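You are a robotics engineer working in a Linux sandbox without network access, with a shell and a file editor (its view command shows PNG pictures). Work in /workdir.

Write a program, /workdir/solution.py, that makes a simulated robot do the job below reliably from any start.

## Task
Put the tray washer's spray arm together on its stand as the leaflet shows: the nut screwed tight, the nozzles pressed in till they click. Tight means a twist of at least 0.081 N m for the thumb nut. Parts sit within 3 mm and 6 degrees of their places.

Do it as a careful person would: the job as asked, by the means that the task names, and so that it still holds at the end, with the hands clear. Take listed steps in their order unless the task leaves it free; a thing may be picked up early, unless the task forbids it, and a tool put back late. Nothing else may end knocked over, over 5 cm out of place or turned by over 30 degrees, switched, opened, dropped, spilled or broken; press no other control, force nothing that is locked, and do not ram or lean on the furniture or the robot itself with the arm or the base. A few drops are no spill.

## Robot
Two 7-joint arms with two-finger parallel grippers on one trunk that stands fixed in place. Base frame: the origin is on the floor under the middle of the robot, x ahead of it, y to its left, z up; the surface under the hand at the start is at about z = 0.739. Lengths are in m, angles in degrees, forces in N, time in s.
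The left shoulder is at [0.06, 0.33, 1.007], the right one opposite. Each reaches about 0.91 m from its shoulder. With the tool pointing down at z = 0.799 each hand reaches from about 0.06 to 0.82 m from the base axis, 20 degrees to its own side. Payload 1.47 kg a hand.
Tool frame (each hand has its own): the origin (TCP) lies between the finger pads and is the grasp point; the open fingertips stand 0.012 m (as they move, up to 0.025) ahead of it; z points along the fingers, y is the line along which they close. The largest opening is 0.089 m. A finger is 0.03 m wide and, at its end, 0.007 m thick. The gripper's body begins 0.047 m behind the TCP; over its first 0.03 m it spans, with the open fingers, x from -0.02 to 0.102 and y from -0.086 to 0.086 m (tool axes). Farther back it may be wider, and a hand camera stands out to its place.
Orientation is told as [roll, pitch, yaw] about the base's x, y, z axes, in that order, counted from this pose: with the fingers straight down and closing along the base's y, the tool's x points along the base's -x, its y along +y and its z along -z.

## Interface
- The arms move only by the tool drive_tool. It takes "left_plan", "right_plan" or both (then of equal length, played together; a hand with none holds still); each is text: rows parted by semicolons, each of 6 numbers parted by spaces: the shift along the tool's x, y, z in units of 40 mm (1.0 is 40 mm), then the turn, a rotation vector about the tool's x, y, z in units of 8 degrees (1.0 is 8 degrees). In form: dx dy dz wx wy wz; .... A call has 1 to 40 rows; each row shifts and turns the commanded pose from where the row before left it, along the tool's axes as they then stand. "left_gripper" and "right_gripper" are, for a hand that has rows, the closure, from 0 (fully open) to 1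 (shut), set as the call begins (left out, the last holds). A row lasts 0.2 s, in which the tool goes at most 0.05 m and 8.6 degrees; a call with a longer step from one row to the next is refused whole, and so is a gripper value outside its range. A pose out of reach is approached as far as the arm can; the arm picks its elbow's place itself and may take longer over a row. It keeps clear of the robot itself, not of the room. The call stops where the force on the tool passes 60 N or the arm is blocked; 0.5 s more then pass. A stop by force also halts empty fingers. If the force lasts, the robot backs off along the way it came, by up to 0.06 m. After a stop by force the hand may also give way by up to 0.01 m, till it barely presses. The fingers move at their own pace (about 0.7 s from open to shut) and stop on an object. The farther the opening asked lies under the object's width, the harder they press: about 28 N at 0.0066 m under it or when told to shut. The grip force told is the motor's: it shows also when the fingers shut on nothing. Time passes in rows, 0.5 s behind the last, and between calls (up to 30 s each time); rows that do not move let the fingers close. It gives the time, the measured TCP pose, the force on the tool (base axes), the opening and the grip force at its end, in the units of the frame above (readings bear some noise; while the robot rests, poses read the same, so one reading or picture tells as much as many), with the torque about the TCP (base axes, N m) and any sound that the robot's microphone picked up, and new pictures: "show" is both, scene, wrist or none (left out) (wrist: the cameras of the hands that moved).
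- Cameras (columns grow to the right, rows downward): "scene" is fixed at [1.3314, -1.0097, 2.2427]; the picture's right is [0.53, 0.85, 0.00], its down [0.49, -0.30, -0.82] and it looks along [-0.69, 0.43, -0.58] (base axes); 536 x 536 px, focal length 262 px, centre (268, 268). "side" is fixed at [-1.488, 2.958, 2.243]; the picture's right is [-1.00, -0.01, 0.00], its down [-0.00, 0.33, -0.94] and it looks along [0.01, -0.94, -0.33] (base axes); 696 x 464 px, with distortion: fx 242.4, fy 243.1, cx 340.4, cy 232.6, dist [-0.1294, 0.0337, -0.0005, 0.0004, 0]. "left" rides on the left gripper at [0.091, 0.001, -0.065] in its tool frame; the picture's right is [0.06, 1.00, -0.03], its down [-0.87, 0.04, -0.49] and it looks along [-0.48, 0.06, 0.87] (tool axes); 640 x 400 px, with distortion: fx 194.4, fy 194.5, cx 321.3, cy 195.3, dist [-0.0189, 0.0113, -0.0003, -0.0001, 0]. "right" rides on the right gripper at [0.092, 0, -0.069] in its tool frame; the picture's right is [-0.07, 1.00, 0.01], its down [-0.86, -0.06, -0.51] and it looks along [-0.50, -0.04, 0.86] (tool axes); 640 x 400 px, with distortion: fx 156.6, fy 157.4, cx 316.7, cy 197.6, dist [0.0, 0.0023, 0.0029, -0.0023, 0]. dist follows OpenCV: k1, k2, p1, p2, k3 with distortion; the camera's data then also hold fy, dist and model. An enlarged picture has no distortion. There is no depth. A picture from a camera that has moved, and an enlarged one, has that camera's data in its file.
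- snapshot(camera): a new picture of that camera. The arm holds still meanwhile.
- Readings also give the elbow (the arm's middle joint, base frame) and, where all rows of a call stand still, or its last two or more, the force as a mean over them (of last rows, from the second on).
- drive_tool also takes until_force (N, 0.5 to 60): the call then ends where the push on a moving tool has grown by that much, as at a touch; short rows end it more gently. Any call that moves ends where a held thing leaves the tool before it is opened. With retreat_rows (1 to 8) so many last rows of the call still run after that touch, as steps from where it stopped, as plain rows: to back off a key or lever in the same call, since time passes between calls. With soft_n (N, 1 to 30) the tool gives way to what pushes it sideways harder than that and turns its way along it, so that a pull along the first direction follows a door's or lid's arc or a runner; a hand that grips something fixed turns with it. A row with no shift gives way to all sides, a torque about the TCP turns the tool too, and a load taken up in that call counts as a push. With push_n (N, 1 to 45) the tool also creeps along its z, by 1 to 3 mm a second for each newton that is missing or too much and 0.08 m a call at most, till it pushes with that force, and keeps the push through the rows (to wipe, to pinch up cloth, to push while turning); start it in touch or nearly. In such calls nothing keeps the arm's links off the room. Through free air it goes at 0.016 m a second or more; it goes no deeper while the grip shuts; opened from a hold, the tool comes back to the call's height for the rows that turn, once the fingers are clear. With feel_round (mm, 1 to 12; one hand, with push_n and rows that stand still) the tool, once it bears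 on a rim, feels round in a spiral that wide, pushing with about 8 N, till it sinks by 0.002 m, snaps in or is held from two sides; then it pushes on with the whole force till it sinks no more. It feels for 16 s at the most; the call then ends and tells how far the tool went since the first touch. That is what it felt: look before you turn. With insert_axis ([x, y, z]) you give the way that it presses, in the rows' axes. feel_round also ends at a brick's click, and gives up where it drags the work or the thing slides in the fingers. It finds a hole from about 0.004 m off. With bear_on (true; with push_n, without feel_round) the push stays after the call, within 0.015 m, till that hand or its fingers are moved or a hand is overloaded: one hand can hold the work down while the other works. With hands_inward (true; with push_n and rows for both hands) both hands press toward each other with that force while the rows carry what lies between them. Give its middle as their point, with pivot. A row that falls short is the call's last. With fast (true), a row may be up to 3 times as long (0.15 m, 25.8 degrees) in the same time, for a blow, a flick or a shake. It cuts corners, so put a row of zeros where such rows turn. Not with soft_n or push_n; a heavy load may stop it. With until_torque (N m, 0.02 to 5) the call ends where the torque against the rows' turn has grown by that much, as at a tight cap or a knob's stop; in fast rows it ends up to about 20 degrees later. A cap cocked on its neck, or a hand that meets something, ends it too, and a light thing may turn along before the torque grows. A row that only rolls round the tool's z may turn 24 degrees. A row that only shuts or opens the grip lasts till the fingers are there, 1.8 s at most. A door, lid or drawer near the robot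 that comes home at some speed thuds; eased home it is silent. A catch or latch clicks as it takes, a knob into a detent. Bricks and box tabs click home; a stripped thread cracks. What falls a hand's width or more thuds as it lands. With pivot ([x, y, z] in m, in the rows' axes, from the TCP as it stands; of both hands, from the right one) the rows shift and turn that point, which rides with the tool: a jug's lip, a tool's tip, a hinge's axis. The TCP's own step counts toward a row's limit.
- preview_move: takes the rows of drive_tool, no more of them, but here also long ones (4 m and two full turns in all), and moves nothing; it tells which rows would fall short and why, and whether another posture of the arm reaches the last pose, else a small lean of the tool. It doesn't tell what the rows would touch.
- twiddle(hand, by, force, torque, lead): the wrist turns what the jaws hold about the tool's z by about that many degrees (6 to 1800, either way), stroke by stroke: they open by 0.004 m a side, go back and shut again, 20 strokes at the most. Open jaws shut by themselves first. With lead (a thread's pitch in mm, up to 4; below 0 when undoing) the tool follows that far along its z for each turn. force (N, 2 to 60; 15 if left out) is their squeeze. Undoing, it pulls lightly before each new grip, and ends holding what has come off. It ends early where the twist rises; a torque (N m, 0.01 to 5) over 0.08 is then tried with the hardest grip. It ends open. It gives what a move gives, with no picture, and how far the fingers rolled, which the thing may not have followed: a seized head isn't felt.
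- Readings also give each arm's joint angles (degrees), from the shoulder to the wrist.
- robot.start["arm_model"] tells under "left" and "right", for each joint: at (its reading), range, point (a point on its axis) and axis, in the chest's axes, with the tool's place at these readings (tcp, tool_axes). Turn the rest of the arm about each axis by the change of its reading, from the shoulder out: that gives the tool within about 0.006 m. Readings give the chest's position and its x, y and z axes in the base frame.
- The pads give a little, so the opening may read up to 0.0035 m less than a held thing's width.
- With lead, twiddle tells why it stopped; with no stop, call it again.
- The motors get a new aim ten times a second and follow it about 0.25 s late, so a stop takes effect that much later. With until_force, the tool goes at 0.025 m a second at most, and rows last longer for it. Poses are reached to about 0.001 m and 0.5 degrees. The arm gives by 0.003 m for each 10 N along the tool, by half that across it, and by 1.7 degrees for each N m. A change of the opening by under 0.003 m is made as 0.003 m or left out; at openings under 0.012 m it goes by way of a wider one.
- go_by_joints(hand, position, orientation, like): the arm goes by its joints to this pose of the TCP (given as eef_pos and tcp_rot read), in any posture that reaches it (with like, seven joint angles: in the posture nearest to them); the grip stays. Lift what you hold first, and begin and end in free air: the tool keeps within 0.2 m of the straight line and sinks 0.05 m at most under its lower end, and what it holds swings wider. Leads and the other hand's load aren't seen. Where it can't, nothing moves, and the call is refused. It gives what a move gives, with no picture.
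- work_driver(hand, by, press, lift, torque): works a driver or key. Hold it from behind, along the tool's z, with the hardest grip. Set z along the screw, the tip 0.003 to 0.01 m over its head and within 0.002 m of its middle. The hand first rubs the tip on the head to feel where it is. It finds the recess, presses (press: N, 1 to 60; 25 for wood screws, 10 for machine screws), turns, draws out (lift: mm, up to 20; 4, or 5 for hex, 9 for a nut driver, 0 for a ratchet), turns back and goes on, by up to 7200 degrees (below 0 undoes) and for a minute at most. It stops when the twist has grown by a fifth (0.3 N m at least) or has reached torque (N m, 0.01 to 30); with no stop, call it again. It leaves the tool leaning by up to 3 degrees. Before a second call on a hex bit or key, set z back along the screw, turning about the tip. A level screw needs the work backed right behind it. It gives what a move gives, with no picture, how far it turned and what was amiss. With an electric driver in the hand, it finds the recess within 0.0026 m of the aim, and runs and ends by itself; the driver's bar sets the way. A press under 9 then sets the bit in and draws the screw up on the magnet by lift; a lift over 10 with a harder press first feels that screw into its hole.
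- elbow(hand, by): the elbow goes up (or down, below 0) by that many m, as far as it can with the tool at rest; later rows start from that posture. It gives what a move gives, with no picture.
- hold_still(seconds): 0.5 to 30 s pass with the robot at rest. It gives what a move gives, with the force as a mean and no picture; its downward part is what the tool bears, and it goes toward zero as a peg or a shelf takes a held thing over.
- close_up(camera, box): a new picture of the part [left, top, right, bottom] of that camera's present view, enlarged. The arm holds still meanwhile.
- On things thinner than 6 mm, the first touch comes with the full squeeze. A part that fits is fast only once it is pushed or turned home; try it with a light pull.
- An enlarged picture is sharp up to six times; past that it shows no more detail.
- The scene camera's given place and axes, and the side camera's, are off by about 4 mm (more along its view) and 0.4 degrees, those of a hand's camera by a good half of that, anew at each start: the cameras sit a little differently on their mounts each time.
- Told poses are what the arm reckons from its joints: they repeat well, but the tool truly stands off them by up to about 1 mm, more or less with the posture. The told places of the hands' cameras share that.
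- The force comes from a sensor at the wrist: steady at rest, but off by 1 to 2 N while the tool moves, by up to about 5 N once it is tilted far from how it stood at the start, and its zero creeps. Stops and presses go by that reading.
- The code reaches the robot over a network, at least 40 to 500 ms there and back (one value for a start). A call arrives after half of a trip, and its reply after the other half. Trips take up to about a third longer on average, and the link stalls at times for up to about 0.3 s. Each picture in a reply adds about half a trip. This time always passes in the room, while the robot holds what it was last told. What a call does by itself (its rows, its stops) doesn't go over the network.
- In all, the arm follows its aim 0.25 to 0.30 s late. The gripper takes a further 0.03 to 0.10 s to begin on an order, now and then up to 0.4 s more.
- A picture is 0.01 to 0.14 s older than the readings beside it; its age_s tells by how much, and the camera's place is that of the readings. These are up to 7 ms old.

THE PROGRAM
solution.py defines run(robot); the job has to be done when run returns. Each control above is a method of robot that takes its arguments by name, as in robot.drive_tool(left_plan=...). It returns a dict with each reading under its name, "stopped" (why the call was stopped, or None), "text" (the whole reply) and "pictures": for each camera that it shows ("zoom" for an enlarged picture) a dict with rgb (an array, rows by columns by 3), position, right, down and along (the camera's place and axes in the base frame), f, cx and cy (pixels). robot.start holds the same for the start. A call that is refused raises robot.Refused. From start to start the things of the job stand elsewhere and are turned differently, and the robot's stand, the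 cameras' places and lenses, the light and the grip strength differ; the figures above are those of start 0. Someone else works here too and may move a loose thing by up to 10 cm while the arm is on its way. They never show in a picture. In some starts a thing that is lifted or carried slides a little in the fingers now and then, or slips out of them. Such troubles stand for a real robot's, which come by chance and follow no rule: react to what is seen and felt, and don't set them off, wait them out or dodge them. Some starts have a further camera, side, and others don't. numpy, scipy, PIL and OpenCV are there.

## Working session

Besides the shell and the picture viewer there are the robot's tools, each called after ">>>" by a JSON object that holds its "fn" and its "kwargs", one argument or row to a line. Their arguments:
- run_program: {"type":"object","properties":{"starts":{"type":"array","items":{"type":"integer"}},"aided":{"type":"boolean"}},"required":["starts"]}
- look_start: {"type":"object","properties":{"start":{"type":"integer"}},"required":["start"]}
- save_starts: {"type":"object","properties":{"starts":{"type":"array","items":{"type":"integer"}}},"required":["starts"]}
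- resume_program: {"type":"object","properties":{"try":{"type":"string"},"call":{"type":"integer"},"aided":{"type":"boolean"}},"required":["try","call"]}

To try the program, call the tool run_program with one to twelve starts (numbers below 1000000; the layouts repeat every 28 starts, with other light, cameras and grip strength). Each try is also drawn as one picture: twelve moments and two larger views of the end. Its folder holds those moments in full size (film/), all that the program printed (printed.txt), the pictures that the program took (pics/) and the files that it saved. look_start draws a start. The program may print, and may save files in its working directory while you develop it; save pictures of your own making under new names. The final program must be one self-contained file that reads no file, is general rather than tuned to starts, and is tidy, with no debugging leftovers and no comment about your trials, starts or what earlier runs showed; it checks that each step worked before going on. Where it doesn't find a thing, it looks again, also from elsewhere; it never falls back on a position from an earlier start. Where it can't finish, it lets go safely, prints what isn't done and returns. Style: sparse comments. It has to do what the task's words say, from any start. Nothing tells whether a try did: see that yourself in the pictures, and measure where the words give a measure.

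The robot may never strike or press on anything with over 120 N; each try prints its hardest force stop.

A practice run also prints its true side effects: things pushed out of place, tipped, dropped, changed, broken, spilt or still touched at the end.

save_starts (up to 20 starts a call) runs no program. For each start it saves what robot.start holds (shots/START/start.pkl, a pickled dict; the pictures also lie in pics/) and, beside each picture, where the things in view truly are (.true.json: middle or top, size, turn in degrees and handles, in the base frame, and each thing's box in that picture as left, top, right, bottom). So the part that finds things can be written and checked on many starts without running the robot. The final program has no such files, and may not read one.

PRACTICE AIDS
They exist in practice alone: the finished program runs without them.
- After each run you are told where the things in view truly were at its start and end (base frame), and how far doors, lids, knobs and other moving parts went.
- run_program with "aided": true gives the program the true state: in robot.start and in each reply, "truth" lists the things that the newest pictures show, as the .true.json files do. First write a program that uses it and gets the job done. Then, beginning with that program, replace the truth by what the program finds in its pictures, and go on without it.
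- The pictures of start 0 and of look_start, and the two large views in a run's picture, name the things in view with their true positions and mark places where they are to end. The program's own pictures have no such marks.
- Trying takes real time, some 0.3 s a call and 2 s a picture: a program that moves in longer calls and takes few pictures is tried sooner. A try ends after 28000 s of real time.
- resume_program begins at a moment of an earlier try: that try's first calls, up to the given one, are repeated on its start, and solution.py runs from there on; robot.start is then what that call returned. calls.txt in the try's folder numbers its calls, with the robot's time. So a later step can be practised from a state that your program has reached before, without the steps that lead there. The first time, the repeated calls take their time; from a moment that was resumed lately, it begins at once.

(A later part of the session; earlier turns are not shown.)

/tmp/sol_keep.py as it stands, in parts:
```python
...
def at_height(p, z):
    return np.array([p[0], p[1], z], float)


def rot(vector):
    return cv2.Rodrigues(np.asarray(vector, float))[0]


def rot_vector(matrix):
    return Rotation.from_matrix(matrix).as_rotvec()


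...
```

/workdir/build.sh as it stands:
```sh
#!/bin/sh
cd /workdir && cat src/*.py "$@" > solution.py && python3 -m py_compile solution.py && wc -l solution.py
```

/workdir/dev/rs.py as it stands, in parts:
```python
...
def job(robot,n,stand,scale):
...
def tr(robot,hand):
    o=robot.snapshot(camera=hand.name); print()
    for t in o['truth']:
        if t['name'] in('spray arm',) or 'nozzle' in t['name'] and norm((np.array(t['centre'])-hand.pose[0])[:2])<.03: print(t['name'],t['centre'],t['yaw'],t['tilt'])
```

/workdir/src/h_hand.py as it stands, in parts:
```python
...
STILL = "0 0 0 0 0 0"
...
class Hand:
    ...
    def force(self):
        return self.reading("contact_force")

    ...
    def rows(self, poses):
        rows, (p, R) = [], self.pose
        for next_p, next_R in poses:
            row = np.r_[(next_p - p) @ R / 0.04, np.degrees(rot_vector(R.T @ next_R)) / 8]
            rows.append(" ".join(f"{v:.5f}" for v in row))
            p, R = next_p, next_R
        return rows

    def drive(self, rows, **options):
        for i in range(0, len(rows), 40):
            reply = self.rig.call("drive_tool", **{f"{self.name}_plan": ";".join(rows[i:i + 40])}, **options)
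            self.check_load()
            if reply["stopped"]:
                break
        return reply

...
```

```bash
cd /workdir && cat src/a_geom.py src/b_kin.py src/c_view.py src/d_fit.py src/f_find.py
```

```text
"""Assembles the tray washer's spray arm on its stand as the leaflet shows."""
import copy
import itertools
from contextlib import suppress
from functools import partial

import cv2
import numpy as np
from scipy import ndimage
from scipy.spatial.distance import cdist
from scipy.spatial.transform import Rotation

HANDS = ("left", "right")
SIDE = {"left": 1, "right": -1}
UP = np.array([0.0, 0.0, 1.0])
TOOL_DOWN = np.diag([-1.0, 1.0, -1.0])


class Trouble(Exception):
    """A step did not work out."""


class Missing(Trouble):
    """A part is nowhere to be seen."""


# ---------------------------------------------------------------- geometry

def unit(v):
    v = np.asarray(v, float)
    return v / np.maximum(np.linalg.norm(v, axis=-1, keepdims=True), 1e-12)


def norm(v):
    return float(np.linalg.norm(v))


def wrap(angle, period=360.0):
    return (angle + period / 2) % period - period / 2


def heading(degrees):
    a = np.radians(degrees)
    return np.array([np.cos(a), np.sin(a), 0.0])


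def bearing(v):
    return float(np.degrees(np.arctan2(v[1], v[0])))


def at_height(p, z):
    return np.array([p[0], p[1], z], float)


def rot(vector):
    return cv2.Rodrigues(np.asarray(vector, float))[0]


def rot_vector(matrix):
    return Rotation.from_matrix(matrix).as_rotvec()


def turn(axis, degrees):
    return rot(unit(axis) * np.radians(degrees))


def angle_between(a, b):
    return float(np.degrees(np.arccos(np.clip(unit(a) @ unit(b), -1, 1))))


def tool_axes(yaw, lean=0.0, side=0.0):
    """Fingers down and the camera looking toward yaw; lean swings the tips that way, side to its left."""
    return turn(UP, yaw) @ turn([1, 0, 0], side) @ turn([0, -1, 0], lean) @ TOOL_DOWN


def tool_yaw(pose):
    return bearing(np.cross(pose[1][:, 1], UP))


def between(a, b, step, degrees):
    """Evenly spaced poses after pose a, up to pose b."""
    w = rot_vector(a[1].T @ b[1])
    n = int(max(1, np.ceil(norm(b[0] - a[0]) / step), np.ceil(np.degrees(norm(w)) / degrees)))
    return [(a[0] + (b[0] - a[0]) * i / n, a[1] @ rot(w * i / n)) for i in range(1, n + 1)]


def raised(pose, by):
    return pose[0] + UP * by, pose[1]


def cheapest(options, extra):
    """The (total cost, option) that is least among (cost, option) pairs once extra(option) is added."""
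    best = (np.inf, None)
    for cost, option in sorted(options, key=lambda pair: pair[0]):
        if cost >= best[0]:
            break
        best = min(best, (cost + extra(option), option), key=lambda pair: pair[0])
    return best


def grid(*axes):
    return np.stack(np.meshgrid(*axes, indexing="ij"), -1).reshape(-1, len(axes))


def tip_length(width):
    """How far the fingertips stand ahead of the TCP at this opening."""
    return float(np.interp(width, [0, 0.02, 0.035, 0.053, 0.07, 0.089], [0.025, 0.025, 0.0245, 0.0225, 0.0185, 0.012]))


# ---------------------------------------------------------------- arm model

STRETCHED = np.radians(30)
STRAIGHT_WRIST = np.radians(8)
ELBOW_OFFSET = 0.40


class Kinematics:
    def __init__(self, model, chest):
        self.zero = np.radians(model["at"])
        self.limits = np.radians(model["range"])
        self.points = np.array(model["point"] + [model["tcp"]]) + chest
        self.axes = unit(model["axis"])
        self.tool = Rotation.from_matrix(np.array(model["tool_axes"]).T).as_matrix()
        self.shoulder = self.points[0]
        self.sense = np.sign(self.axes[0][2])

    def forward(self, q):
        """A point on each joint's axis and the TCP, the joints' axes, and the tool's axes."""
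        points, axes, R = [self.points[0]], [], np.eye(3)
        for i in range(7):
            axes.append(R @ self.axes[i])
            R = R @ rot(self.axes[i] * (q[i] - self.zero[i]))
            points.append(points[-1] + R @ (self.points[i + 1] - self.points[i]))
        return np.array(points), np.array(axes), R @ self.tool

    def pose(self, q):
        points, _, R = self.forward(q)
        return points[7], R

    def solve(self, q, pose):
        """The posture near q, with the same twist of the upper arm, that reaches the pose; or None."""
        q, joints = np.array(q, float), [0, 1, 3, 4, 5, 6]
        for _ in range(15):
            points, axes, R = self.forward(q)
            error = np.r_[pose[0] - points[7], cv2.Rodrigues(pose[1] @ R.T)[0].ravel()]
            if norm(error) < 3e-4:
                inside = np.minimum(q - self.limits[:, 0], self.limits[:, 1] - q).min() > np.radians(3)
                return q if inside and q[3] > STRETCHED and q[5] > STRAIGHT_WRIST else None
            J = np.hstack([np.cross(axes, points[7] - points[:7]), axes]).T[:, joints]
            change = J.T @ np.linalg.solve(J @ J.T + 1e-5 * np.eye(6), error)
            q[joints] += change * min(1.0, 0.5 / np.abs(change).max())
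        return None

    def elbow_up(self, pose):
        """The posture with the elbow straight above the line from shoulder to wrist, or None."""
        p, R = pose
        out = p - 0.247 * R[:, 2] - self.shoulder
        if norm(out) > 0.73:
            return None
        way = heading(bearing(out))
        lean = np.arctan2(R[:, 2] @ way, -R[2, 2])
        wrist = out - 0.076 * (way * np.cos(lean) + UP * np.sin(lean))
        d = np.clip(norm(wrist), 0.15, 0.64)
        upper, fore = 0.2977, 0.3512
        q2 = np.arctan2(wrist @ way, wrist[2]) - np.arccos((d * d + upper ** 2 - fore ** 2) / (2 * d * upper)) - 0.177
        q4 = np.pi - np.arccos((upper ** 2 + fore ** 2 - d * d) / (2 * upper * fore)) + ELBOW_OFFSET
        q7 = np.radians(wrap(self.sense * (bearing(out) - tool_yaw(pose)) - 180))
        seed = [self.sense * np.radians(bearing(out)), q2, 0, q4, 0, np.pi - q2 - q4 - lean, q7]
        return self.solve(seed, pose)


# ---------------------------------------------------------------- pictures

HUES = {"red": (-3, 24), "yellow": (48, 13), "green": (118, 42), "blue": (214, 22)}


def ramp(value, low, high):
    return np.clip((value - low) / (high - low), 0, 1)


class Colours:
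    """Lightness, hue and saturation of log colours, against the plain background among the samples."""

    def __init__(self, tone, samples):
        tint = samples - samples.mean(1, keepdims=True)
        plain = samples[np.argsort(np.abs(tint - np.median(tint, 0)).sum(1))[:int(0.85 * len(samples))]]
        plain = plain[np.argsort(plain.mean(1))[int(0.45 * len(plain)):int(0.85 * len(plain))]]
        r, g, b = np.moveaxis(tone - np.median(plain, 0), -1, 0)
        warm, lime = r - (g + b) / 2, (g - b) * 0.866
        self.light = (r + g + b) / 3
        self.hue = np.degrees(np.arctan2(lime, warm))
        self.saturation = np.hypot(warm, lime)

    def like(self, name):
        if name == "black":
            return ramp(-self.light, 0.25, 0.55) * ramp(self.saturation, 0.22, 0.12)
        if name == "stand":
            return ramp(-self.light, 0.15, 0.35) * ramp(self.saturation * np.cos(np.radians(self.hue - 216)), 0.04, 0.1) \
                * ramp(self.saturation, 0.55, 0.4)
        hue, spread = HUES[name]
        return ramp(self.saturation, *((0.15, 0.3) if name == "green" else (0.26, 0.42))) \
            * ramp(np.abs(wrap(self.hue - hue)), 1.3 * spread, 0.7 * spread)


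class Camera:
    def __init__(self, picture):
        self.height, self.width = np.shape(picture["rgb"])[:2]
        self.origin = np.array(picture["position"], float)
        self.axes = np.array([picture["right"], picture["down"], picture["along"]], float)
        self.f = np.array([picture["f"], picture.get("fy", picture["f"])], float)
        self.centre = np.array([picture["cx"], picture["cy"]], float) - 0.5
        self.dist = np.array(picture.get("dist", np.zeros(5)), float)

    def carried(self, old, new):
        camera, R = copy.copy(self), new[1] @ old[1].T
        camera.origin, camera.axes = new[0] + R @ (self.origin - old[0]), self.axes @ R.T
        return camera

    def distort(self, xy):
        if not self.dist.any():
            return xy
        k1, k2, p1, p2, k3 = self.dist
        x, y = xy[..., 0], xy[..., 1]
        r2 = np.minimum(x * x + y * y, 7.0)
        gain = 1 + r2 * (k1 + r2 * (k2 + r2 * k3))
        return np.stack([x * gain + 2 * p1 * x * y + p2 * (r2 + 2 * x * x),
                         y * gain + p1 * (r2 + 2 * y * y) + 2 * p2 * x * y], -1)

    def project(self, points):
        c = (np.asarray(points) - self.origin) @ self.axes.T
        pixels = self.distort(c[..., :2] / np.maximum(c[..., 2:], 1e-3)) * self.f + self.centre
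        ahead = np.hypot(c[..., 0], c[..., 1]) < 3.5 * c[..., 2]
        return np.where(ahead[..., None], pixels, -1e4)

    def frames(self, points, border=4):
        pixels = self.project(points)
        return ((pixels > border) & (pixels < np.array([self.width, self.height]) - border)).all(-1)


class View(Camera):
    """A hand's picture; open is 1 where nothing is known to block the view."""

    def __init__(self, picture, pose, opening):
        super().__init__(picture)
        self.pose, self.opening = pose, opening
        self.image = cv2.GaussianBlur(np.asarray(picture["rgb"], np.float32) + 12, (0, 0), 0.8)
        self.tone = np.log(self.image)
        self.open = np.ones((self.height, self.width), np.float32)
        self.mask_gripper()
        self.colours = Colours(self.tone, self.tone[::4, ::4][self.open[::4, ::4] >= self.open[::4, ::4].mean()])

    @staticmethod
    def sample(image, pixels):
        pixels = np.asarray(pixels, np.float32)
        flat = pixels.reshape(-1, 2)
        padded = np.vstack([flat, np.zeros((1024 - len(flat) % 1024, 2), np.float32)]).reshape(-1, 1024, 2)
        values = cv2.remap(np.asarray(image, np.float32), padded, None, cv2.INTER_LINEAR)
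        return values.reshape((-1,) + image.shape[2:])[:len(flat)].reshape(pixels.shape[:-1] + image.shape[2:])

    def shows(self, points):
        return self.sample(self.open, self.project(points)) > 0.99

    def hull(self, points):
        mask = np.zeros((self.height, self.width), np.uint8)
        pixels = self.project(points).reshape(-1, 2)
        pixels = pixels[pixels[:, 0] > -9e3]
        if len(pixels) > 2:
            cv2.fillConvexPoly(mask, cv2.convexHull(np.round(pixels).astype(np.int32)), 1)
        return mask > 0

    def without(self, *bodies):
        view = copy.copy(self)
        for points in bodies:
            view.open = view.open * ~self.hull(points)
        return view

    def mask_gripper(self):
        (p, R), w, tip = self.pose, self.opening / 2, tip_length(self.opening)
        body = self.hull(p + grid([-0.02, 0.05], np.linspace(-0.045, 0.045, 9), [-0.062, -0.054]) @ R.T)
        self.open[np.maximum.accumulate(body, 0)] = 0
        for s in (-1, 1):
            for box in (grid([-0.016, 0.016], s * np.array([w, w + 0.009]), [tip + 0.001, -0.03]),
                        grid([-0.016, 0.016], s * np.array([w, w + 0.015]), [tip - 0.017, -0.03]),
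                        grid([-0.02, 0.02], s * np.linspace(w, w + 0.04, 5), [tip - 0.04, -0.06])):
                self.open[self.hull(p + box @ R.T)] = 0


# ---------------------------------------------------------------- fitting outlines to pictures

def edge_profiles(view, outline, x, reach, samples):
    """Edge strength across each visible point of an outline, and how each parameter shifts that point."""
    points, tangents, visible = outline(x, view)
    pixels = view.project(points)
    along = unit(view.project(points + 1e-4 * tangents) - pixels)
    across = along[:, ::-1] * [1, -1]
    shifts = np.stack([((view.project(outline(x + 0.01 * d, view)[0]) - pixels) * across).sum(1) * 100
                       for d in np.diag(reach)], 1)
    span = np.linalg.norm(shifts, axis=1) * 1.3 + 4
    keep = visible & view.shows(points) & (span < 400)
    pixels, along, across, shifts, span = (a[keep] for a in (pixels, along, across, shifts, span))
    line = pixels[:, None] + across[:, None] * (span[:, None] * np.linspace(-1, 1, samples))[..., None]
    usual = np.exp(view.sample(view.tone, line).mean(1, keepdims=True)) + 5
    slope, askew = (np.linalg.norm((view.sample(view.image, line + d) - view.sample(view.image, line - d)) / usual, axis=2)
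                    for d in (across[:, None], along[:, None]))
    strength = np.maximum(slope - askew, 0) * (view.sample(view.open, line) > 0.99)
    nearby = ndimage.maximum_filter1d(strength, samples // 3, axis=1)
    return strength / (nearby + 0.08), shifts / span[:, None] * (samples // 2)


def fit(views, outline, start, reach, rounds=(1, 0.4, 0.15), samples=121):
    """The parameters within reach of start that lay the outline on the pictures' edges, and how well (0 to 1)."""
    def places(trials):
        return np.clip(np.rint(trials @ shifts.T).astype(int) + samples // 2, 0, samples - 1)

    x, random, quality = np.array(start, float), np.random.default_rng(0), 0.0
    offsets = np.arange(samples) - samples // 2
    for share in rounds:
        step = np.array(reach, float) * share
        strength, shifts = (np.vstack(a) for a in zip(*[edge_profiles(v, outline, x, step, samples) for v in views]))
        if len(strength) < 12:
            return x, 0.0
        best, rows = np.zeros(len(x)), np.arange(len(strength))
        for spread, blur, count in ((1, 4, 1500), (0.4, 2.5, 500), (0.15, 1.5, 300)):
            trials = np.vstack([best, best + spread * random.uniform(-1, 1, (count, len(x)))])
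            smooth = ndimage.gaussian_filter1d(strength, blur, axis=1)
            best = trials[smooth[rows, places(trials)].mean(1).argmax()]
        for width in (6, 6, 5, 5, 4, 4):
            pull = smooth * np.exp(-0.5 * ((offsets - (shifts @ best)[:, None]) / (2 * width)) ** 2)
            miss = offsets[pull.argmax(1)] - shifts @ best
            weighted = shifts.T * pull.max(1) / (1 + (2 * miss / width) ** 2)
            best = best + np.linalg.solve(weighted @ shifts + 20 * np.eye(len(x)), weighted @ miss)
        x, quality = x + best * step, float(smooth[rows, places(best)].mean())
    return x, quality


def lines(ends, count):
    """Points and directions along straight edges, each given by its two ends."""
    ends = np.asarray(ends, float)
    a, d = ends[:, :1], ends[:, 1:] - ends[:, :1]
    points = a + d * ((np.arange(count) + 0.5) / count)[:, None]
    return points.reshape(-1, 3), np.repeat(unit(d[:, 0]), count, 0)


# ---------------------------------------------------------------- searching the table

class Area:
    """A level grid onto which pictures are laid, so that what lies at that height agrees between them."""

    def __init__(self, centre=(0.65, 0.0), half=(0.42, 0.68), cell=0.003):
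        xs, ys = (np.arange(c - h, c + h, cell) for c, h in zip(centre, np.broadcast_to(half, 2)))
        self.cell = cell
        self.points = grid(xs, ys, [0.0]).reshape(len(xs), len(ys), 3)

    def layers(self, views, z, image_of):
        """Each view's image on the grid, with the weight that it deserves there."""
        for view in views:
            points = self.points + UP * z
            pixels = view.project(points)
            distance = np.linalg.norm(points - view.origin, axis=-1)
            steep = ramp((view.origin[2] - z) / distance, 0.3, 0.75)
            weight = (view.sample(view.open, pixels) > 0.99) * steep * (0.5 / np.maximum(distance, 0.3))
            yield view.sample(image_of(view), pixels), weight.astype(np.float32)

    def blend(self, views, z, image_of, treat=lambda layer: layer):
        total, weights = 0.0, 0.08
        for layer, weight in self.layers(views, z, image_of):
            total, weights = total + treat(layer) * weight, weights + weight
        return total / weights

    def disc(self, radius, hole=-1.0):
        n = int(radius / self.cell)
        r = np.hypot(*np.mgrid[-n:n + 1, -n:n + 1]) * self.cell
        return ((r <= radius) & (r > hole)).astype(np.uint8)

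    def mean(self, layer, radius, hole=-1.0):
        kernel = self.disc(radius, hole).astype(np.float32)
        return cv2.filter2D(layer, -1, kernel / kernel.sum())

    def shifted(self, layer, offset):
        return np.roll(layer, [-int(round(d / self.cell)) for d in offset[:2]], (0, 1))

    def peaks(self, score, least, apart):
        """The best places, best first, as (score, point)."""
        score, found = score.copy(), []
        while score.max() > least and len(found) < 8:
            point = self.points[np.unravel_index(score.argmax(), score.shape)]
            found.append((float(score.max()), point))
            score[np.linalg.norm(self.points - point, axis=-1) < apart] = least
        return found


def spot_stands(views, table):
    area = Area(cell=0.005)
    slate = area.blend(views, table + 0.01, lambda view: view.colours.like("stand"))
    score = area.mean(slate, 0.08, 0.04) - area.mean(slate, 0.115, 0.095)
    return [(s, at_height(p, table)) for s, p in area.peaks(score, 0.3, 0.12)]


def spot_parts(views, area, name, z):
    """Blobs of that part's colour and size whose middle is at height z."""
    radius = WIDTH[KIND[name]] * MM / 2

    def small(layer):
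        return layer - cv2.morphologyEx(layer, cv2.MORPH_OPEN, area.disc(radius + 0.009))

    blobs = area.blend(views, z, lambda view: view.colours.like(name), small)
    score = area.mean(blobs, radius) - 1.5 * area.mean(blobs, radius + 0.018, radius + 0.011)
    return [(s, at_height(p, z)) for s, p in area.peaks(score, 0.2, 0.025)]


def spot_bar(views, area, z, scale):
    """The best row of seven dark holes at height z, as (score, middle, yaw)."""
    def holes(layer):
        core = cv2.GaussianBlur(layer, (0, 0), 0.002 / area.cell)
        around = np.sort([area.shifted(core, heading(a) * 0.011) for a in range(0, 360, 45)], 0)
        return ramp(around[1] - core, 0.01, 0.15)

    found = area.blend(views, z, lambda view: view.colours.light,
                       lambda layer: cv2.dilate(holes(layer), area.disc(0.0035)))
    found = cv2.GaussianBlur(found, (0, 0), 1.0)
    best = (0.0, None, None)
    for yaw in np.arange(0, 180, 1.5):
        way = heading(yaw) * MM * scale
        row = [area.shifted(found, way * x) for x in SOCKETS]
        gaps = sum(area.shifted(found, way * x) for x in range(-120, 121, 48))
        score = (sum(row) + found - gaps + 2 * sum(np.minimum(row[i], row[5 - i]) for i in range(3))) / 13
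        if score.max() > best[0]:
            best = (float(score.max()), at_height(area.points[np.unravel_index(score.argmax(), score.shape)], z), yaw)
    return best


def spot_clutter(views, table):
    """Points that fill the tall coloured things on the table."""
    cell, heights = 0.02, np.arange(0.045, 0.2, 0.02)
    points = Area(half=(0.46, 0.7), cell=cell).points[:, :, None] + UP * (table + heights)[:, None]
    seen, filled = 0, 0
    for view in views:
        vivid = cv2.morphologyEx((view.colours.saturation > 0.38).astype(np.float32), cv2.MORPH_CLOSE, np.ones((7, 7)))
        shown = view.shows(points)
        seen, filled = seen + shown, filled + (shown & (view.sample(vivid, view.project(points)) > 0.5))
    solid = (seen >= 3) & (filled >= 0.85 * seen)
    labels, count = ndimage.label(solid)
    grounded = [i for i in range(1, count + 1) if (labels[:, :, 0] == i).sum() >= 5]
    solid = np.maximum.accumulate(np.isin(labels, grounded)[:, :, ::-1], 2)[:, :, ::-1]
    shell = solid & ~ndimage.binary_erosion(solid)
    return np.vstack([points[shell], points[:, :, 0][solid[:, :, 0]] - UP * 0.025])
```

```bash
cd /workdir && cat dev/trace.py dev/lib.py dev/rs.py dev/e1.py dev/lg.sh dev/v.py dev/pz.py dev/st.py; ls runs | tail -20
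```

```text
# dev trace
import time as _time, traceback as _tb, pickle as _pk
_log = open('log.txt', 'w'); _depth = [0]; _J = []; _truth = {}; _n = [0]; _shots = []
_NM = {'yellow': 'yellow bearing ring', 'black': 'black bearing ring', 'green': 'thumb nut', 'red': 'red nozzle', 'blue': 'blue nozzle', 'bar': 'spray arm', 'stand': 'spindle stand'}
def _f(v, k=1000, d=1): return '[' + ' '.join('%g' % round(float(x) * k, d) for x in v) + ']'
def _show(o):
    if isinstance(o, Part):
        s = f'<{o.name} {_f(o.middle)} y{bearing(o.axes[:,0]):.1f} t{angle_between(o.axes[:,2],UP):.1f}'
        ts = _truth.get(_NM[o.name])
        if ts:
            t = min(ts, key=lambda t: norm(o.middle - t['centre']))
            if norm(o.middle - t['centre']) < .012: s += f" err{_f(o.middle - t['centre'])} tt{t.get('tilt')}"
        return s + '>'
    if isinstance(o, Hand): return o.name
    if isinstance(o, Nudge): return f'{o.hand.name} {o.along} {o.degrees} {o.leans} -> {_show(o.bar_at(1)) if o.bar else 0}'
    if isinstance(o, tuple) and len(o) == 2 and isinstance(o[1], np.ndarray) and o[1].shape == (3, 3):
        y = tool_yaw(o); return f'({_f(o[0])} y{y:.0f} l{np.degrees(np.arctan2(o[1][:,2]@heading(y),-o[1][2,2])):.0f})'
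    if isinstance(o, (list, tuple)): return '(' + ', '.join(map(_show, o[:7])) + ')' if len(o) < 3 or isinstance(o[0],(str,list,Hand)) else f'({len(o)})'
    if isinstance(o, (float, np.floating)): return '%.3g' % o
    if isinstance(o, np.ndarray): return _f(o, 1, 4) if o.size < 5 and o.ndim == 1 else '.'
    if isinstance(o, (str, int, bool, np.integer, np.bool_)) or o is None: return str(o)
    return '.'
def _w(*a): print(' ' * _depth[0] + ' '.join(map(str, a)), file=_log, flush=True)
def _wrap(owner, name, short=False):
    fn = owner[name] if isinstance(owner, dict) else getattr(owner, name, None)
    if fn is None: return
    def g(*a, **k):
        args = ' '.join(_show(x) for x in a[1:])
        if not short: _w('>', name, args)
        _depth[0] += 1; t0 = _time.process_time()
        try: r = fn(*a, **k)
        except Exception as e:
            _depth[0] -= 1
            if not getattr(e, 'told', 0): _w('!!', name, repr(e)); e.told = 1; print('#%d'%_n[0], e)
            raise
        _depth[0] -= 1; dt = _time.process_time() - t0
        if r is not None or short: _w('=', name, _show(r), '(cpu %.0f)' % dt if dt > 3 else '')
        return r
    if isinstance(owner, dict): owner[name] = g
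    else: setattr(owner, name, g)
_call = Rig.call
def _traced(self, control, **k):
    _n[0] += 1
    try: r = _call(self, control, **k)
    except Trouble as e: _w('REFUSED', e, {a: np.round(v, 3).tolist() for a, v in k.items() if isinstance(v, list)}, self.state[k.get('hand', 'left') + '_joint angles']); raise
    if r.get('pictures'):
        _truth.clear()
        for t in r.get('truth') or []: _truth.setdefault(t['name'], []).append(t)
    h = k.get('hand') or k.get('camera') or ('left' if 'left_plan' in k else 'right'); S = self.state
    opt = ' '.join(f'{a.replace(h+"_","")}={_show(v)}' for a, v in k.items() if a not in ('hand', 'camera', 'position', 'orientation', 'like', 'box') and 'plan' not in a)
    extra = ' | '.join(l.replace(' (right hand)','').replace(' (left hand)','')[:130] for l in r['text'].split('\n') if not l.startswith(('left_', 'right_', 'chest', 'time_s', 'head', 'truth', 'left joints', 'right joints')) and not r.get('pictures'))
    if r.get('pictures'): _w(f'#{_n[0]} {control} {h[0]}')
    else: _w(f"#{_n[0]} t{S['time_s']:.0f} {control[:5]} {h[0]} {opt} p{_f(S[h+'_eef_pos'])} r{_f(S[h+'_tcp_rot'],1,0)} F{_f(S[h+'_contact_force'],1)} w{S[h+'_width']*1e3:.1f} T{S[h+'_ft_torque'][2]}", extra)
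    return r
Rig.call = _traced
_view = Hand.view
def _keep(self, picture):
    v = _view(self, picture)
    _shots.append(dict(n=_n[0], hand=self.name, pose=v.pose, opening=v.opening, truth=dict(_truth), table=_J[0].table, scale=_J[0].scale,
                       pic={**{a: b for a, b in picture.items() if a != 'rgb'}, 'position': v.origin, 'right': v.axes[0], 'down': v.axes[1], 'along': v.axes[2]}, fits=[]))
    return v
Hand.view = _keep
_fit_part = fit_part
def fit_part(*a, **k):
    p, q = _fit_part(*a, **k); _shots[-1]['fits'].append((p.name, p.foot, p.scale, p.axes, q))
    if len(_shots[-1]['fits']) < 5: _w('fit', _show(p), 'q%.2f' % q, 's%.4f' % p.scale if k.get('growth') else '')
    return p, q
_init = Bench.__init__
def _init2(self, robot): _init(self, robot); _J.append(self)
Bench.__init__ = _init2
_skip = {'other', 'obstacles', 'unblocked', 'lying_at', 'yaws', 'bar', 'entry', 'spindle_seat', 'park', 'bring', 'best_pose', 'choose_setting', 'choose_grasp', 'assemble', 'socket_seat', 'on_stand', 'misgiving', 'in_sight', 'steps', 'persist', 'note_stand', 'note_bar', 'centred', 'sight_stand', 'let_go', 'sight', 'bar_seats'}
for _c in (Bench, Fetcher, Job):
    for _m, _v in list(vars(_c).items()):
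        if callable(_v) and not _m.startswith('_') and _m not in _skip: _wrap(_c, _m)
_run = run
def run(robot):
    try: _run(robot)
    except Exception: _w(_tb.format_exc(-3,False)[-700:]); print('EXC', _tb.format_exc().strip().split('\n')[-1])
    _w('mount', [_f(h.mount_error * [1e3, 1e3, 1e3, 1], 1, 2) for h in _J[0].hands])
    _pk.dump(_shots, open('shots.pkl', 'wb'))
import glob,pickle,re,sys,time
for _f in sorted(glob.glob('/workdir/src/*.py')): exec(compile(open(_f).read(),_f,'exec'))
from PIL import Image
np.set_printoptions(precision=4,suppress=True,linewidth=160)
def tool_of(read,h):
    return np.array(read[h+'_eef_pos']),Rotation.from_euler('xyz',read[h+'_tcp_rot'],degrees=True).as_matrix()@TOOL_DOWN,read[h+'_width']
SURV={int(re.search(r'start(\d+)',f).group(1)):f for f in sorted(glob.glob('/workdir/runs/01[34]*/survey.pkl'))}
def survey(n):
    D=pickle.load(open(SURV[n],'rb')); V={}
    for p in D['pics']:
        if p['cam'] in('scene','side'): continue
        h=p['cam'] if p['cam']!='zoom' else p['tag'][4:]
        t=tool_of(p['read'],h); v=View(p['pic'],t[:2],t[2]); v.rgb=np.float32(p['pic']['rgb']); v.hand=h; v.read=p['read']; V[(p['tag'] if p['cam']!='zoom' else p['tag'][:4])+h[0].upper()]=v
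    T={}
    for t in D['truth']: T.setdefault(t['name'],[]).append(t)
    return V,T,D
def mont(ims,cols,name='/workdir/pics/a.png',scale=1):
    ims=[Image.fromarray(np.clip(i,0,255).astype(np.uint8)) for i in ims]
    ims=[i.resize((int(i.width*scale),int(i.height*scale)),Image.LANCZOS) for i in ims]
    w=max(i.width for i in ims);h=max(i.height for i in ims)
    M=Image.new('RGB',(w*cols,h*((len(ims)+cols-1)//cols)))
    for k,i in enumerate(ims): M.paste(i,(k%cols*w,k//cols*h))
    M.save(name)
def label(im,t):
    im=np.ascontiguousarray(np.clip(im,0,255).astype(np.uint8)); cv2.putText(im,str(t),(3,16),0,0.55,(255,0,255),2); return im
import json
def load(f,shift=(0,0,0)):
    c=json.load(open(f+'.json')); c['rgb']=np.array(Image.open(f+'.png').convert('RGB'))
    v=View(c,(np.array([0,0,9.]),np.eye(3)),0.089); v.rgb=np.float32(c['rgb']); return v
def draw(v,*outs,gain=1.3,k=1):
    im=np.ascontiguousarray(np.clip(v.rgb*gain,0,255).astype(np.uint8)); im=cv2.resize(im,None,fx=k,fy=k)
    for o in outs:
        if isinstance(o,Part): o=o.outline(v)
        for u in v.project(o[0])[np.broadcast_to(o[2],len(o[0]))]:
            if abs(u).max()<2000: cv2.circle(im,tuple(np.round(((u+.5)*k-.5)*16).astype(int)),20,(255,0,255),-1,cv2.LINE_AA,4)
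    return im
CAL=sorted(glob.glob('/workdir/runs/01[56]*/calib.pkl'))
def calib(f):
    D=pickle.load(open(f,'rb')); out=[]
    for p in D['pics']:
        v=View(p['pic'],p['pose'],p['opening']); v.rgb=np.float32(p['pic']['rgb']); v.tag=p['tag']; v.hand=p['hand']; v.pic=p['pic']
        if 'truth' in p:
            t=p['truth']; v.part=Part(v.tag,at_height(t['centre'],t['foot_top_z'][0]),D['s'],turn(UP,t['yaw']))
        out.append(v)
    return out
def snap(v,o,rng=5):
    P,Tn,vis=o; px=v.project(P); al=unit(v.project(P+1e-4*Tn)-px); ac=al[:,::-1]*[1,-1]
    t=np.linspace(-rng,rng,8*rng+1); line=px[:,None]+ac[:,None]*t[None,:,None]
    g=np.linalg.norm(sum(v.sample(v.tone,line+ac[:,None]+al[:,None]*k)-v.sample(v.tone,line-ac[:,None]+al[:,None]*k) for k in(-2,0,2)),axis=2)/3
    i=g.argmax(1); ok=vis&v.shows(P)&(g.max(1)>.06)&(i>0)&(i<len(t)-1)&v.frames(P,rng+4)
    return np.where(ok)[0],line[np.arange(len(i)),i][ok],ac[ok]
def shots(run):
    d=glob.glob('/workdir/runs/'+run)[0]; out={}
    fs=sorted(f for f in glob.glob(d+'/pics/*.png') if '/000_' not in f); S=pickle.load(open(d+'/shots.pkl','rb'))
    for s,f in zip(S,fs): s['file']=f; out[s['n']]=s
    return out
def shot(s):
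    rgb=np.array(Image.open(s['file']).convert('RGB')); v=View({**s['pic'],'rgb':rgb},s['pose'],s['opening']); v.rgb=np.float32(rgb); v.s=s
    v.fits=[Part(*f[:4]) for f in s['fits']]; return v

import pickle as _pk
np.set_printoptions(precision=1,suppress=True)
def job(robot,n,stand,scale):
    class R: start=_pk.load(open(f'/workdir/shots/{n}/start.pkl','rb'))
    J=Job(R); J.rig.robot=robot; J.rig.state.update(robot.start); J.scale=scale; J.stand=Part('stand',stand,scale); J.table=stand[2]
    call=J.rig.call
    def c(control,**k):
        r=call(control,**k); h='left' if 'left_plan' in k else 'right'; S=J.rig.state
        if control=='drive_tool' and J.verbose==1: print('%.1f:%.0f%s%s'%(S[h+'_eef_pos'][2]*1e3,S[h+'_contact_force'][2],'*' if r.get('heard') else '','!' if r['stopped'] else ''),end=' ')
        if control=='drive_tool' and J.verbose==2: print('t%.1f'%S['time_s'],np.array(S[h+'_eef_pos'])*1e3,S[h+'_tcp_rot'],S[h+'_contact_force'],r.get('heard') or '',(r['stopped'] or '')[:60])
        return r
    J.rig.call=c; J.verbose=1
    return J
def tr(robot,hand):
    o=robot.snapshot(camera=hand.name); print()
    for t in o['truth']:
        if t['name'] in('spray arm',) or 'nozzle' in t['name'] and norm((np.array(t['centre'])-hand.pose[0])[:2])<.03: print(t['name'],t['centre'],t['yaw'],t['tilt'])
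def run(robot):
    J=job(robot,44,[.739,.03,.737],1.024); h=J.hands[1]; J.verbose=0
    h.shift(UP*.06)
    for reach,lean in ((.77,-20),(.70,-20),(.70,0),(.62,0),(.62,-30),(.85,-40)):
        pose=corner_pose(at_height(h.arm.shoulder+heading(-3)*reach,.737+.03),177,lean)
        h.travel(raised(pose,.1),balls([0,0,0],.01),.737); h.settle(pose)
        h.shift(-UP*.05,.003,until_force=3); start,R=h.pose; cp,cR=start,R; last=None
        while h.force[2]<52:
            p,r=h.pose; goal=(at_height(start,p[2]-.003),R)
            cp,cR=cp+cR@r.T@(goal[0]-p),cR@r.T@R
            o=h.drive(h.rows([goal]))
            if o['stopped']: break
            q=h.arm.solve(h.joints,(cp,cR)); q0=h.arm.solve(h.joints,h.pose)
            last=(h.force,(cp-h.pose[0])*1e3,np.degrees(rot_vector(cR@h.pose[1].T)),None if q is None or q0 is None else np.degrees(q-q0))
        print(reach,lean,bool(o['stopped']),*last)
        h.shift(UP*.08,.004); h.settle(raised(pose,.08))
#!/bin/sh
# lg.sh RUN from to [width]
awk -v a=$2 -v b=$3 'match($0,/^ *#[0-9]+/){n=substr($1,2)+0} n>=a && n<=b' /workdir/runs/$1/log.txt | sed -e 's/^ *//' -e 's/ t[0-9]* drive / /' -e 's/stopped in row \([0-9]*\): \(.\{20\}\).*/stop\1 \2/' -e 's/ y0.0 t0.0//' | cut -c1-${4:-170}
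exec(open('/workdir/dev/lib.py').read())
ims=[]
for a in sys.argv[1:]:
    if 'start' in a: S=shots(a); continue
    v=shot(S[int(a)]); ims.append(label(draw(v,*v.fits[-1:]),a))
mont(ims,2 if len(ims)<5 else 3,scale=1 if len(ims)<5 else .75)
import re,sys
for run in sys.argv[1:]:
    t=open(f'/workdir/runs/{run}/log.txt').read()
    for blk in t.split('> press_in')[1:]:
        c=re.findall(r'= confirm <\w+ \[(\S+) (\S+)',blk)
        for b in blk.split('> press ')[1:]:
            head=blk.split('\n')[0][:-5]+(' from(%.0f,%.0f)'%tuple(map(float,c[-1])) if c else '')
            b=b.split('= press')[0]; out=[];fm=0
            for m in re.finditer(r'#(\d+).* p\[\S+ \S+ (\S+)\] r\[(.*?)\] F\[\S+ \S+ (\S+)\] w(\S+)(.*)',b):
                f=float(m[4])
                if f<fm-3.5 and 'snap' not in m[6]: break
                fm=max(f,fm)
                if not out: z0=float(m[2]); head+=f' #{m[1]} z{z0} r[{m[3]}] w{m[5]}'
                out.append(f"{z0-float(m[2]):.1f}:{f:.0f}"+('*' if 'snap' in m[6] else ''))
                if 'snap' in m[6]: break
            print(run[4:],head,' '.join(out[1:]))
import pickle,sys,glob
name=sys.argv[1]
for run in sys.argv[2:]:
  for d in sorted(glob.glob('/workdir/runs/'+run)):
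    last=None; out=[]
    for s in pickle.load(open(d+'/shots.pkl','rb')):
        for t in [t for k,v in s['truth'].items() if name in k for t in v][:1]:
            cur=(round(t['centre'][0]*1e3),round(t['centre'][1]*1e3),round(t['centre'][2]*1e3),int(t['yaw']))
            if cur!=last: out.append(f"#{s['n']}{cur}".replace(' ',''))
            last=cur
    print(d[14:],' '.join(out))
022_start34
022_start39
022_start44
023_start34
023_start39
023_start44
024_start34
025_start34
026_start34
026_start44
027_start0
027_start27
027_start3
027_start34
027_start4
027_start44
028_start34
029_start34
030_start44
031_start44
```

```bash
cd /workdir && cat runs/031_start44/printed.txt | cut -c1-260 | head -12; dev/lg.sh 027_start44 262 300 150
```

```text
0.77 -20 True [-16.5  -0.1  37.3] [ -5.9   0.8 -36.9] [0.2 1.  0.3] [-0.   3.4  0.  -0.4  0.5 -1.9 -0.6]
0.7 -20 True [-16.7   0.4  45.5] [ -8.3   0.7 -39. ] [0.2 1.4 0.5] [ 0.   3.7  0.  -0.1  0.7 -2.2 -1.1]
0.7 0 True [-19.1   1.6  51.9] [ -8.1  -1.  -41.7] [-0.3  0.7  0.3] [-0.   2.5  0.   2.3 -0.3 -4.1 -0.2]
0.62 0 False [-23.5   0.6  53.4] [ -4.9   0.5 -35.7] [-0.2 -0.2 -0.2] [ 0.1  3.   0.   1.5 -0.2 -4.7  0.4]
0.62 -30 False [-14.4   0.4  54.9] [-11.5   1.3 -41.6] [ 0.5  2.9 -0.2] None
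0.85 -40 True [-2.6  0.9 24.4] [ -7.8  -0.6 -29.7] [ 0.2  2.8 -0. ] [-0.1  3.2  0.  -2.7  0.2  2.3 -0.2]
#262 r gripper=0.663 p[519.8 -550.1 1119.6] r[-0 -0 155] F[-0.4 0.1 0] w30.0 T-0.02 
#263 t369 go_by l  p[519.7 550.5 1119.3] r[0 0 -155] F[-0.7 0.1 0] w31.6 T0.0 
#264 t370 go_by r  p[767.1 -8.7 891.9] r[0 20 -150] F[-0.9 0.1 -0.4] w30.0 T-0.03 
> sight_nozzle right <blue [763.1 -11.7 811.2] y120.0 t0.0>
#265 close_up r
fit <blue [762.1 -12.8 815.2] y120.0 t0.0 err[-0.9 -0.8 -2.8] tt2> q0.51 
= sight_nozzle <blue [762.1 -12.8 815.2] y120.0 t0.0 err[-0.9 -0.8 -2.8] tt2> 
#266 r gripper=1 p[768 -8.8 893.2] r[0 20 -150] F[-0.4 0 0.1] w0.0 T-0.03 
#267 r  p[766.9 -10.9 863.1] r[0 20 -150] F[-0.4 -0.1 0.1] w0.0 T-0.01 
> press right [0.7621 -0.0128 0.8285] 52
#268 r until_force=5 p[767.4 -10.4 858.1] r[0 20 -150] F[-0.2 -0.1 1.2] w0.0 T0.0 stop6 the force on the too
#269 r  p[766.9 -10.5 857.8] r[0 20 -150] F[0.4 -0.3 3.7] w0.0 T-0.04 
#270 r  p[767.2 -10.6 857.6] r[-0 20 -150] F[-0.7 -0.8 6.9] w0.0 T0.01 
#271 r  p[767.4 -10.9 857.6] r[-0 20 -150] F[-0.8 -0.3 9.2] w0.0 T0.0 
#272 r  p[767.6 -10.8 857.5] r[-0 20 -150] F[-0.9 -0.9 11.5] w0.0 T0.0 
#273 r  p[767.8 -10.6 857.3] r[0 20 -150] F[-0.9 -0.1 14.1] w0.0 T-0.01 
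#274 r  p[767.2 -10.8 856.8] r[0 20 -150] F[-0.9 -0.3 16.6] w0.0 T0.0 
#275 r  p[767.4 -10.8 856.5] r[0 20 -150] F[-1.1 -0.4 18.5] w0.0 T0.01 
#276 r  p[767.4 -10.7 856.3] r[0 20 -150] F[-1.1 -0.5 21.1] w0.0 T-0.03 
#277 r  p[767.3 -11.2 856] r[-0 20 -150] F[-1.5 -1 23.7] w0.0 T0.0 
#278 r  p[768 -10.8 855.7] r[0 20 -150] F[-1.2 -0.4 25.9] w0.0 T-0.03 
#279 r  p[767.2 -11.2 855.3] r[0 20 -150] F[-1.7 -1 28.2] w0.0 T-0.02 
#280 r  p[767.8 -11.8 854.8] r[-0 20 -150] F[-2.4 -1.5 30.4] w0.0 T0.0 
#281 r  p[768 -11.6 856.2] r[0 20 -150] F[-1.6 0 4.7] w0.0 T-0.03 stops so far: 1 | stop1 the arm was blocked;
#282 r  p[768.4 -11.5 856.3] r[0 21 -150] F[-0.9 -0.1 6.9] w0.0 T-0.02 stops so far: 1
#283 r  p[768.2 -11.6 856.1] r[-0 20 -150] F[-1.3 -0.3 9.2] w0.0 T0.0 stops so far: 1
#284 r  p[767.8 -11.9 856] r[-0 20 -150] F[-0.5 0.1 11] w0.0 T-0.02 stops so far: 1
#285 r  p[767.7 -11.8 855.8] r[0 20 -150] F[-0.9 -0.3 13.9] w0.0 T0.01 stops so far: 1
#286 r  p[768 -11.8 855.8] r[-0 21 -150] F[-2.3 -0.8 16.1] w0.0 T0.03 stops so far: 1
#287 r  p[768.2 -11.9 855.5] r[-0 20 -150] F[-1.3 -0.1 19] w0.0 T-0.02 stops so far: 1
#288 r  p[768.3 -11.7 855.3] r[0 20 -150] F[-1.1 -0.6 21.9] w0.0 T0.01 stops so far: 1
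#289 r  p[768.2 -12 855.2] r[-0 20 -150] F[-1.5 -0.1 23] w0.0 T-0.02 stops so far: 1
#290 r  p[768.2 -11.8 855.1] r[0 20 -149] F[-1.1 -0.7 25.3] w0.0 T-0.01 stops so far: 1
#291 r  p[768 -12 854.7] r[-0 20 -150] F[-1.4 -0.3 28.4] w0.0 T-0.01 stops so far: 1
#292 r  p[767.9 -12.2 854.4] r[0 20 -150] F[-1.3 -1.1 31] w0.0 T0.0 stops so far: 1
#293 r  p[768.4 -12.1 856.2] r[-0 20 -150] F[-1.4 0.1 3.9] w0.0 T-0.01 stops so far: 2 | stop1 the arm was blocked;
#294 r  p[768.5 -12.1 856] r[0 20 -150] F[-0.6 0.1 6.4] w0.0 T-0.03 stops so far: 2
#295 r  p[768.5 -12.2 855.9] r[-0 20 -150] F[-0.8 -0.2 8.8] w0.0 T-0.01 stops so far: 2
#296 r  p[768.3 -12.2 855.8] r[0 20 -150] F[0.1 0.6 10.7] w0.0 T-0.06 stops so far: 2
#297 r  p[768.5 -12.1 855.6] r[0 20 -150] F[-0.6 0 13.5] w0.0 T-0.01 stops so far: 2
#298 r  p[768.2 -12.2 855.5] r[0 20 -150] F[0.5 0.5 16] w0.0 T-0.05 stops so far: 2
#299 r  p[767.5 -12.6 855.7] r[-0 20 -150] F[1 0.8 12.5] w0.0 T-0.05 stops so far: 2
#300 r  p[767 -12.6 855.8] r[-0 20 -150] F[0.7 0.7 9.4] w0.0 T-0.06 stops so far: 2
```

```bash
cd /workdir && cat > dev/e1.py <<'EOF'
def run(robot):
    J=job(robot,44,[.739,.03,.737],1.024); h=J.hands[1]; J.verbose=2
    start,R=h.pose; total=np.zeros(3); w=np.zeros(3); f0=h.force[2]
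    while h.force[2]<22:
        p,r=h.pose; goal=(at_height(start,p[2]-.003),R)
        total+=goal[0]-p; w+=rot_vector(R@r.T)
        h.drive(h.rows([goal]))
    p,r=h.pose; total-=p-start; k=(46-h.force[2])/(h.force[2]-f0)
    print(total*1e3,np.degrees(w),k)
    o=h.drive(h.rows([(p+total*k,rot(w*k)@r)]*3+[(p,r)]))
    print([l for l in o['text'].split('\n') if not l.startswith(('left','right','chest'))])
    h.drive([STILL]*2)
    tr(robot,h)
EOF
./build.sh dev/rs.py dev/e1.py
```

```text
1799 solution.py
```

>>> {"fn": "resume_program", "kwargs": {
  "try": "027_start44",
  "call": 269,
  "aided": true
}}

```text
start 44: the program ran to its end; ended at 384 s after 11 calls; force stops 0; side effects: wj nozzle1 is still touched; picture: runs/032_start44/film.png
truly, at the start (base frame, m): spindle stand middle [0.739, 0.03, 0.786], turned -93.0 degrees; yellow bearing ring middle [0.753, 0.309, 0.742], turned -105.0 degrees; black bearing ring middle [0.699, -0.26, 0.742], turned -118.0 degrees; spray arm middle [0.537, 0.162, 0.746], turned -111.0 degrees; red nozzle middle [0.597, -0.266, 0.757], turned -162.0 degrees; blue nozzle middle [0.598, -0.152, 0.757], turned 179.0 degrees; blue nozzle middle [0.621, -0.222, 0.757], turned -14.0 degrees; blue nozzle middle [0.645, -0.178, 0.757], turned 152.0 degrees; blue nozzle middle [0.55, -0.24, 0.757], turned 115.0 degrees; red nozzle middle [0.574, -0.196, 0.757], turned -78.0 degrees; thumb nut middle [0.77, 0.238, 0.744], turned -89.0 degrees; nozzle holder middle [0.597, -0.209, 0.745], turned -119.0 degrees
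truly, at the end (base frame, m): spindle stand middle [0.739, 0.03, 0.786], turned -93.0 degrees; yellow bearing ring middle [0.739, 0.03, 0.785], turned -44.0 degrees; black bearing ring middle [0.739, 0.029, 0.816], turned -57.0 degrees; spray arm middle [0.738, 0.029, 0.801], turned 120.0 degrees; red nozzle middle [0.597, -0.266, 0.757], turned -162.0 degrees; blue nozzle middle [0.763, -0.013, 0.81], turned -121.0 degrees; blue nozzle middle [0.621, -0.222, 0.757], turned -14.0 degrees; blue nozzle middle [0.645, -0.178, 0.757], turned 152.0 degrees; blue nozzle middle [0.55, -0.24, 0.757], turned 115.0 degrees; red nozzle middle [0.574, -0.196, 0.757], turned -78.0 degrees; thumb nut middle [0.739, 0.03, 0.829], turned -129.0 degrees; leaflet middle [1.009, 0.018, 0.86], turned -100.0 degrees; nozzle holder middle [0.597, -0.209, 0.745], turned -118.0 degrees
t376.3 [767.  -10.6 857.7] [0.2, 20.1, -149.7] [-0.5, -0.7, 6.5]  
t377.1 [767.8 -10.2 857.5] [-0.1, 20.2, -149.8] [-1.0, -0.9, 9.4]  
t377.9 [767.7 -10.3 857.4] [0.0, 20.4, -149.8] [-0.1, 0.0, 11.5]  
t378.7 [767.3 -10.3 857.2] [0.4, 20.2, -149.7] [-0.4, -0.5, 14.0]  
t379.5 [767.3 -10.3 857.1] [0.2, 20.3, -149.8] [-0.5, -0.6, 15.7]  
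t380.3 [766.7 -10.7 856.6] [-0.1, 19.7, -150.0] [-0.9, -0.9, 18.3]  
t381.1 [767.9 -10.2 856.4] [0.1, 20.6, -149.9] [-0.3, -0.2, 20.8]  
t381.9 [767.  -10.3 856.2] [0.2, 20.1, -149.9] [-0.9, -0.9, 23.9]  
[ -4.3  -1.9 -22.3] [-0.8  1.3  0.1] 1.0940594059405941
t383.3 [767.  -11.9 850.7] [0.1, 19.6, -149.8] [0.5, -1.4, 19.0] snap 
['time_s: 383.3', 'heard: snap']
t384.4 [767.  -11.8 850.8] [0.1, 19.6, -149.9] [0.5, -1.2, 19.1]  

spray arm [0.738, 0.029, 0.801] 120.0 4
blue nozzle [0.763, -0.013, 0.81] -121.0 3
```

```bash
cd /workdir; python3 dev/pz.py 027_start34 027_start0 027_start27 027_start44 | cut -c1-330; cat runs/028_start34/printed.txt runs/029_start34/printed.txt | cut -c1-500
```

```text
start34  blue -47.7  from(660,74) #248 z853.1 r[0 0 110] w18.4 0.3:3 0.8:7 3.4:6 3.8:9 4.5:11 5.2:15 5.8:16 7.0:18 9.7:18*
start34  blue 47.7  from(662,124) #283 z851.5 r[0 -0 107] w18.0 0.3:3 0.6:6 2.0:8 2.8:12 3.7:15 4.0:18 4.5:20 7.6:18*
start34  blue -95.4  from(607,80) #314 z850.4 r[0 -0 -70] w18.0 0.8:4 1.7:8 2.1:9 3.2:13 4.9:14 5.2:18 5.7:21 6.4:24
start34  blue -95.4  from(607,80) #336 z858.1 r[0 0 -70] w0.0 0.6:5 1.0:9 1.3:11 1.4:15 2.0:19 2.2:21 2.6:24 3.4:27 3.8:31 4.3:33 8.3:32*
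start34  blue 95.4  from(665,175) #375 z849.9 r[-0 -0 109] w18.4 0.4:3 1.2:7 3.5:8 4.4:12 4.9:15 5.2:18 6.0:21
start34  blue 95.4  from(665,175) #396 z857.8 r[-0 0 109] w0.0 0.7:4 1.1:8 1.5:12 1.7:15 2.0:19 2.4:22 3.0:25 3.6:28 3.8:32 7.7:30*
start34  red -143  from(609,130) #432 z848.4 r[0 10 -71] w18.4 0.7:4 1.5:8 2.2:10 4.1:12 4.7:14 5.5:17 6.3:20 7.0:23
start34  red -143  from(609,130) #454 z854.5 r[0 0 -56] w0.0 1.0:5 1.5:8 2.4:12 2.9:14 3.1:17 3.6:21 4.2:23 4.9:26 5.4:30 5.8:32 6.2:36 6.4:39 10.1:39*
start34  red 143  from(610,177) #496 z847.4 r[0 0 108] w18.4 1.0:5 1.5:8 3.0:10 3.5:13 6.0:14 6.6:17 7.0:21
start34  red 143  from(610,177) #516 z855.4 r[0 0 108] w0.0 1.1:4 1.6:7 2.1:11 2.6:15 3.4:19 3.8:21 4.8:26 5.3:28 5.6:31 6.3:36 7.4:39 7.8:42 8.1:47 8.6:50 9.0:55
start0  blue -47.7  from(546,-173) #216 z851.5 r[-0 11 155] w17.5 0.3:3 0.7:7 0.8:10 0.9:12 1.0:14 0.9:16 1.3:19 2.3:21
start0  blue -47.7 from(765,298) #262 z845.9 r[-0 -12 -52] w17.3 0.2:2 0.6:5 1.1:8 1.6:10 3.2:12 5.7:12*
start0  blue 47.7  from(598,-166) #292 z849.1 r[0 10 144] w18.1 0.7:3 2.7:4 3.5:6 4.4:9 5.4:12 8.0:12 9.1:14*
start0  blue -95.4  from(552,-222) #324 z844.4 r[0 20 160] w18.1 0.3:3 1.0:6 1.7:7 2.7:10 3.4:11 5.6:11 7.2:12*
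start0  blue 95.4  from(604,-214) #356 z843.0 r[0 10 -125] w17.5 0.5:4 0.8:6 1.6:8 2.6:10 5.0:10 6.1:12*
start44  blue -47.7  from(598,-152) #241 z847.0 r[0 20 135] w17.6 0.4:3 1.2:6 1.4:8 1.7:11 2.7:12 4.8:14 4.9:15 5.1:18 5.3:20 9.4:19 9.8:21
start44  blue -47.7  from(598,-152) #268 z858.1 r[0 20 -150] w0.0 0.3:4 0.5:7 0.5:9 0.6:12 0.8:14 1.3:17 1.6:18 1.8:21 2.1:24 2.4:26 2.8:28 3.3:30
start44  blue -47.7 #318 z856.7 r[-0 20 152] w0.0 0.3:4 0.5:6 0.8:9 1.0:12 1.2:14 1.3:16 1.6:17 2.1:20 2.3:22 2.5:24 2.4:27 3.1:29
start44  blue -47.7 #369 z858.7 r[0 30 163] w0.0 0.3:3 0.6:6 0.8:9 1.0:12 1.3:14 1.4:16 1.7:19 2.0:21 2.1:24 2.3:25 2.7:27 3.1:30
start44  blue -47.7 #419 z858.7 r[0 20 -143] w0.0 0.2:4 0.5:6 0.7:9 0.9:10 1.1:12 1.5:15 1.8:18 1.9:21 2.2:22 2.4:25 2.7:27 3.0:29
start44  blue -47.7 #467 z856.8 r[0 30 -158] w0.0 0.1:4 0.3:6 0.2:9 0.7:12 0.8:14 1.0:16 1.1:18 1.2:21 1.7:23 2.0:26 2.4:28 2.9:31
start44  blue -47.7 #517 z856.4 r[-0 20 155] w0.0 0.1:3 0.5:6 0.7:8 0.8:12 0.8:14 0.9:16 1.3:18 1.8:20 2.3:22 2.4:24 2.4:26 2.7:29
860.5:-1 847.0:1! 846.2:4 845.5:8 844.5:10 843.4:13 841.5:14 840.7:18 839.9:20 839.6:23 838.9:27 839.2:22 840.1:16 840.5:12 841.2:8 842.0:3 845.1:-0 
spray arm [0.572, -0.069, 0.808] 108.0 2
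red nozzle [0.526, 0.071, 0.819] 166.0 4
860.5:-1 847.0:1! 846.2:4 845.5:8 844.5:10 843.3:13 841.7:13 840.9:17 839.9:21 twist
839.5:20 839.8:18 839.7:19 839.5:19 839.5:19 839.4:18 839.4:18 839.2:20 839.2:19 839.1:20 839.1:19 839.1:19 839.0:20 838.9:20 838.9:20 838.8:19 838.8:20 838.7:19 838.8:20 838.8:20 838.8:20 838.8:19 838.7:20 92

spray arm [0.572, -0.069, 0.808] 107.0 4
red nozzle [0.528, 0.071, 0.813] 74.0 5
```

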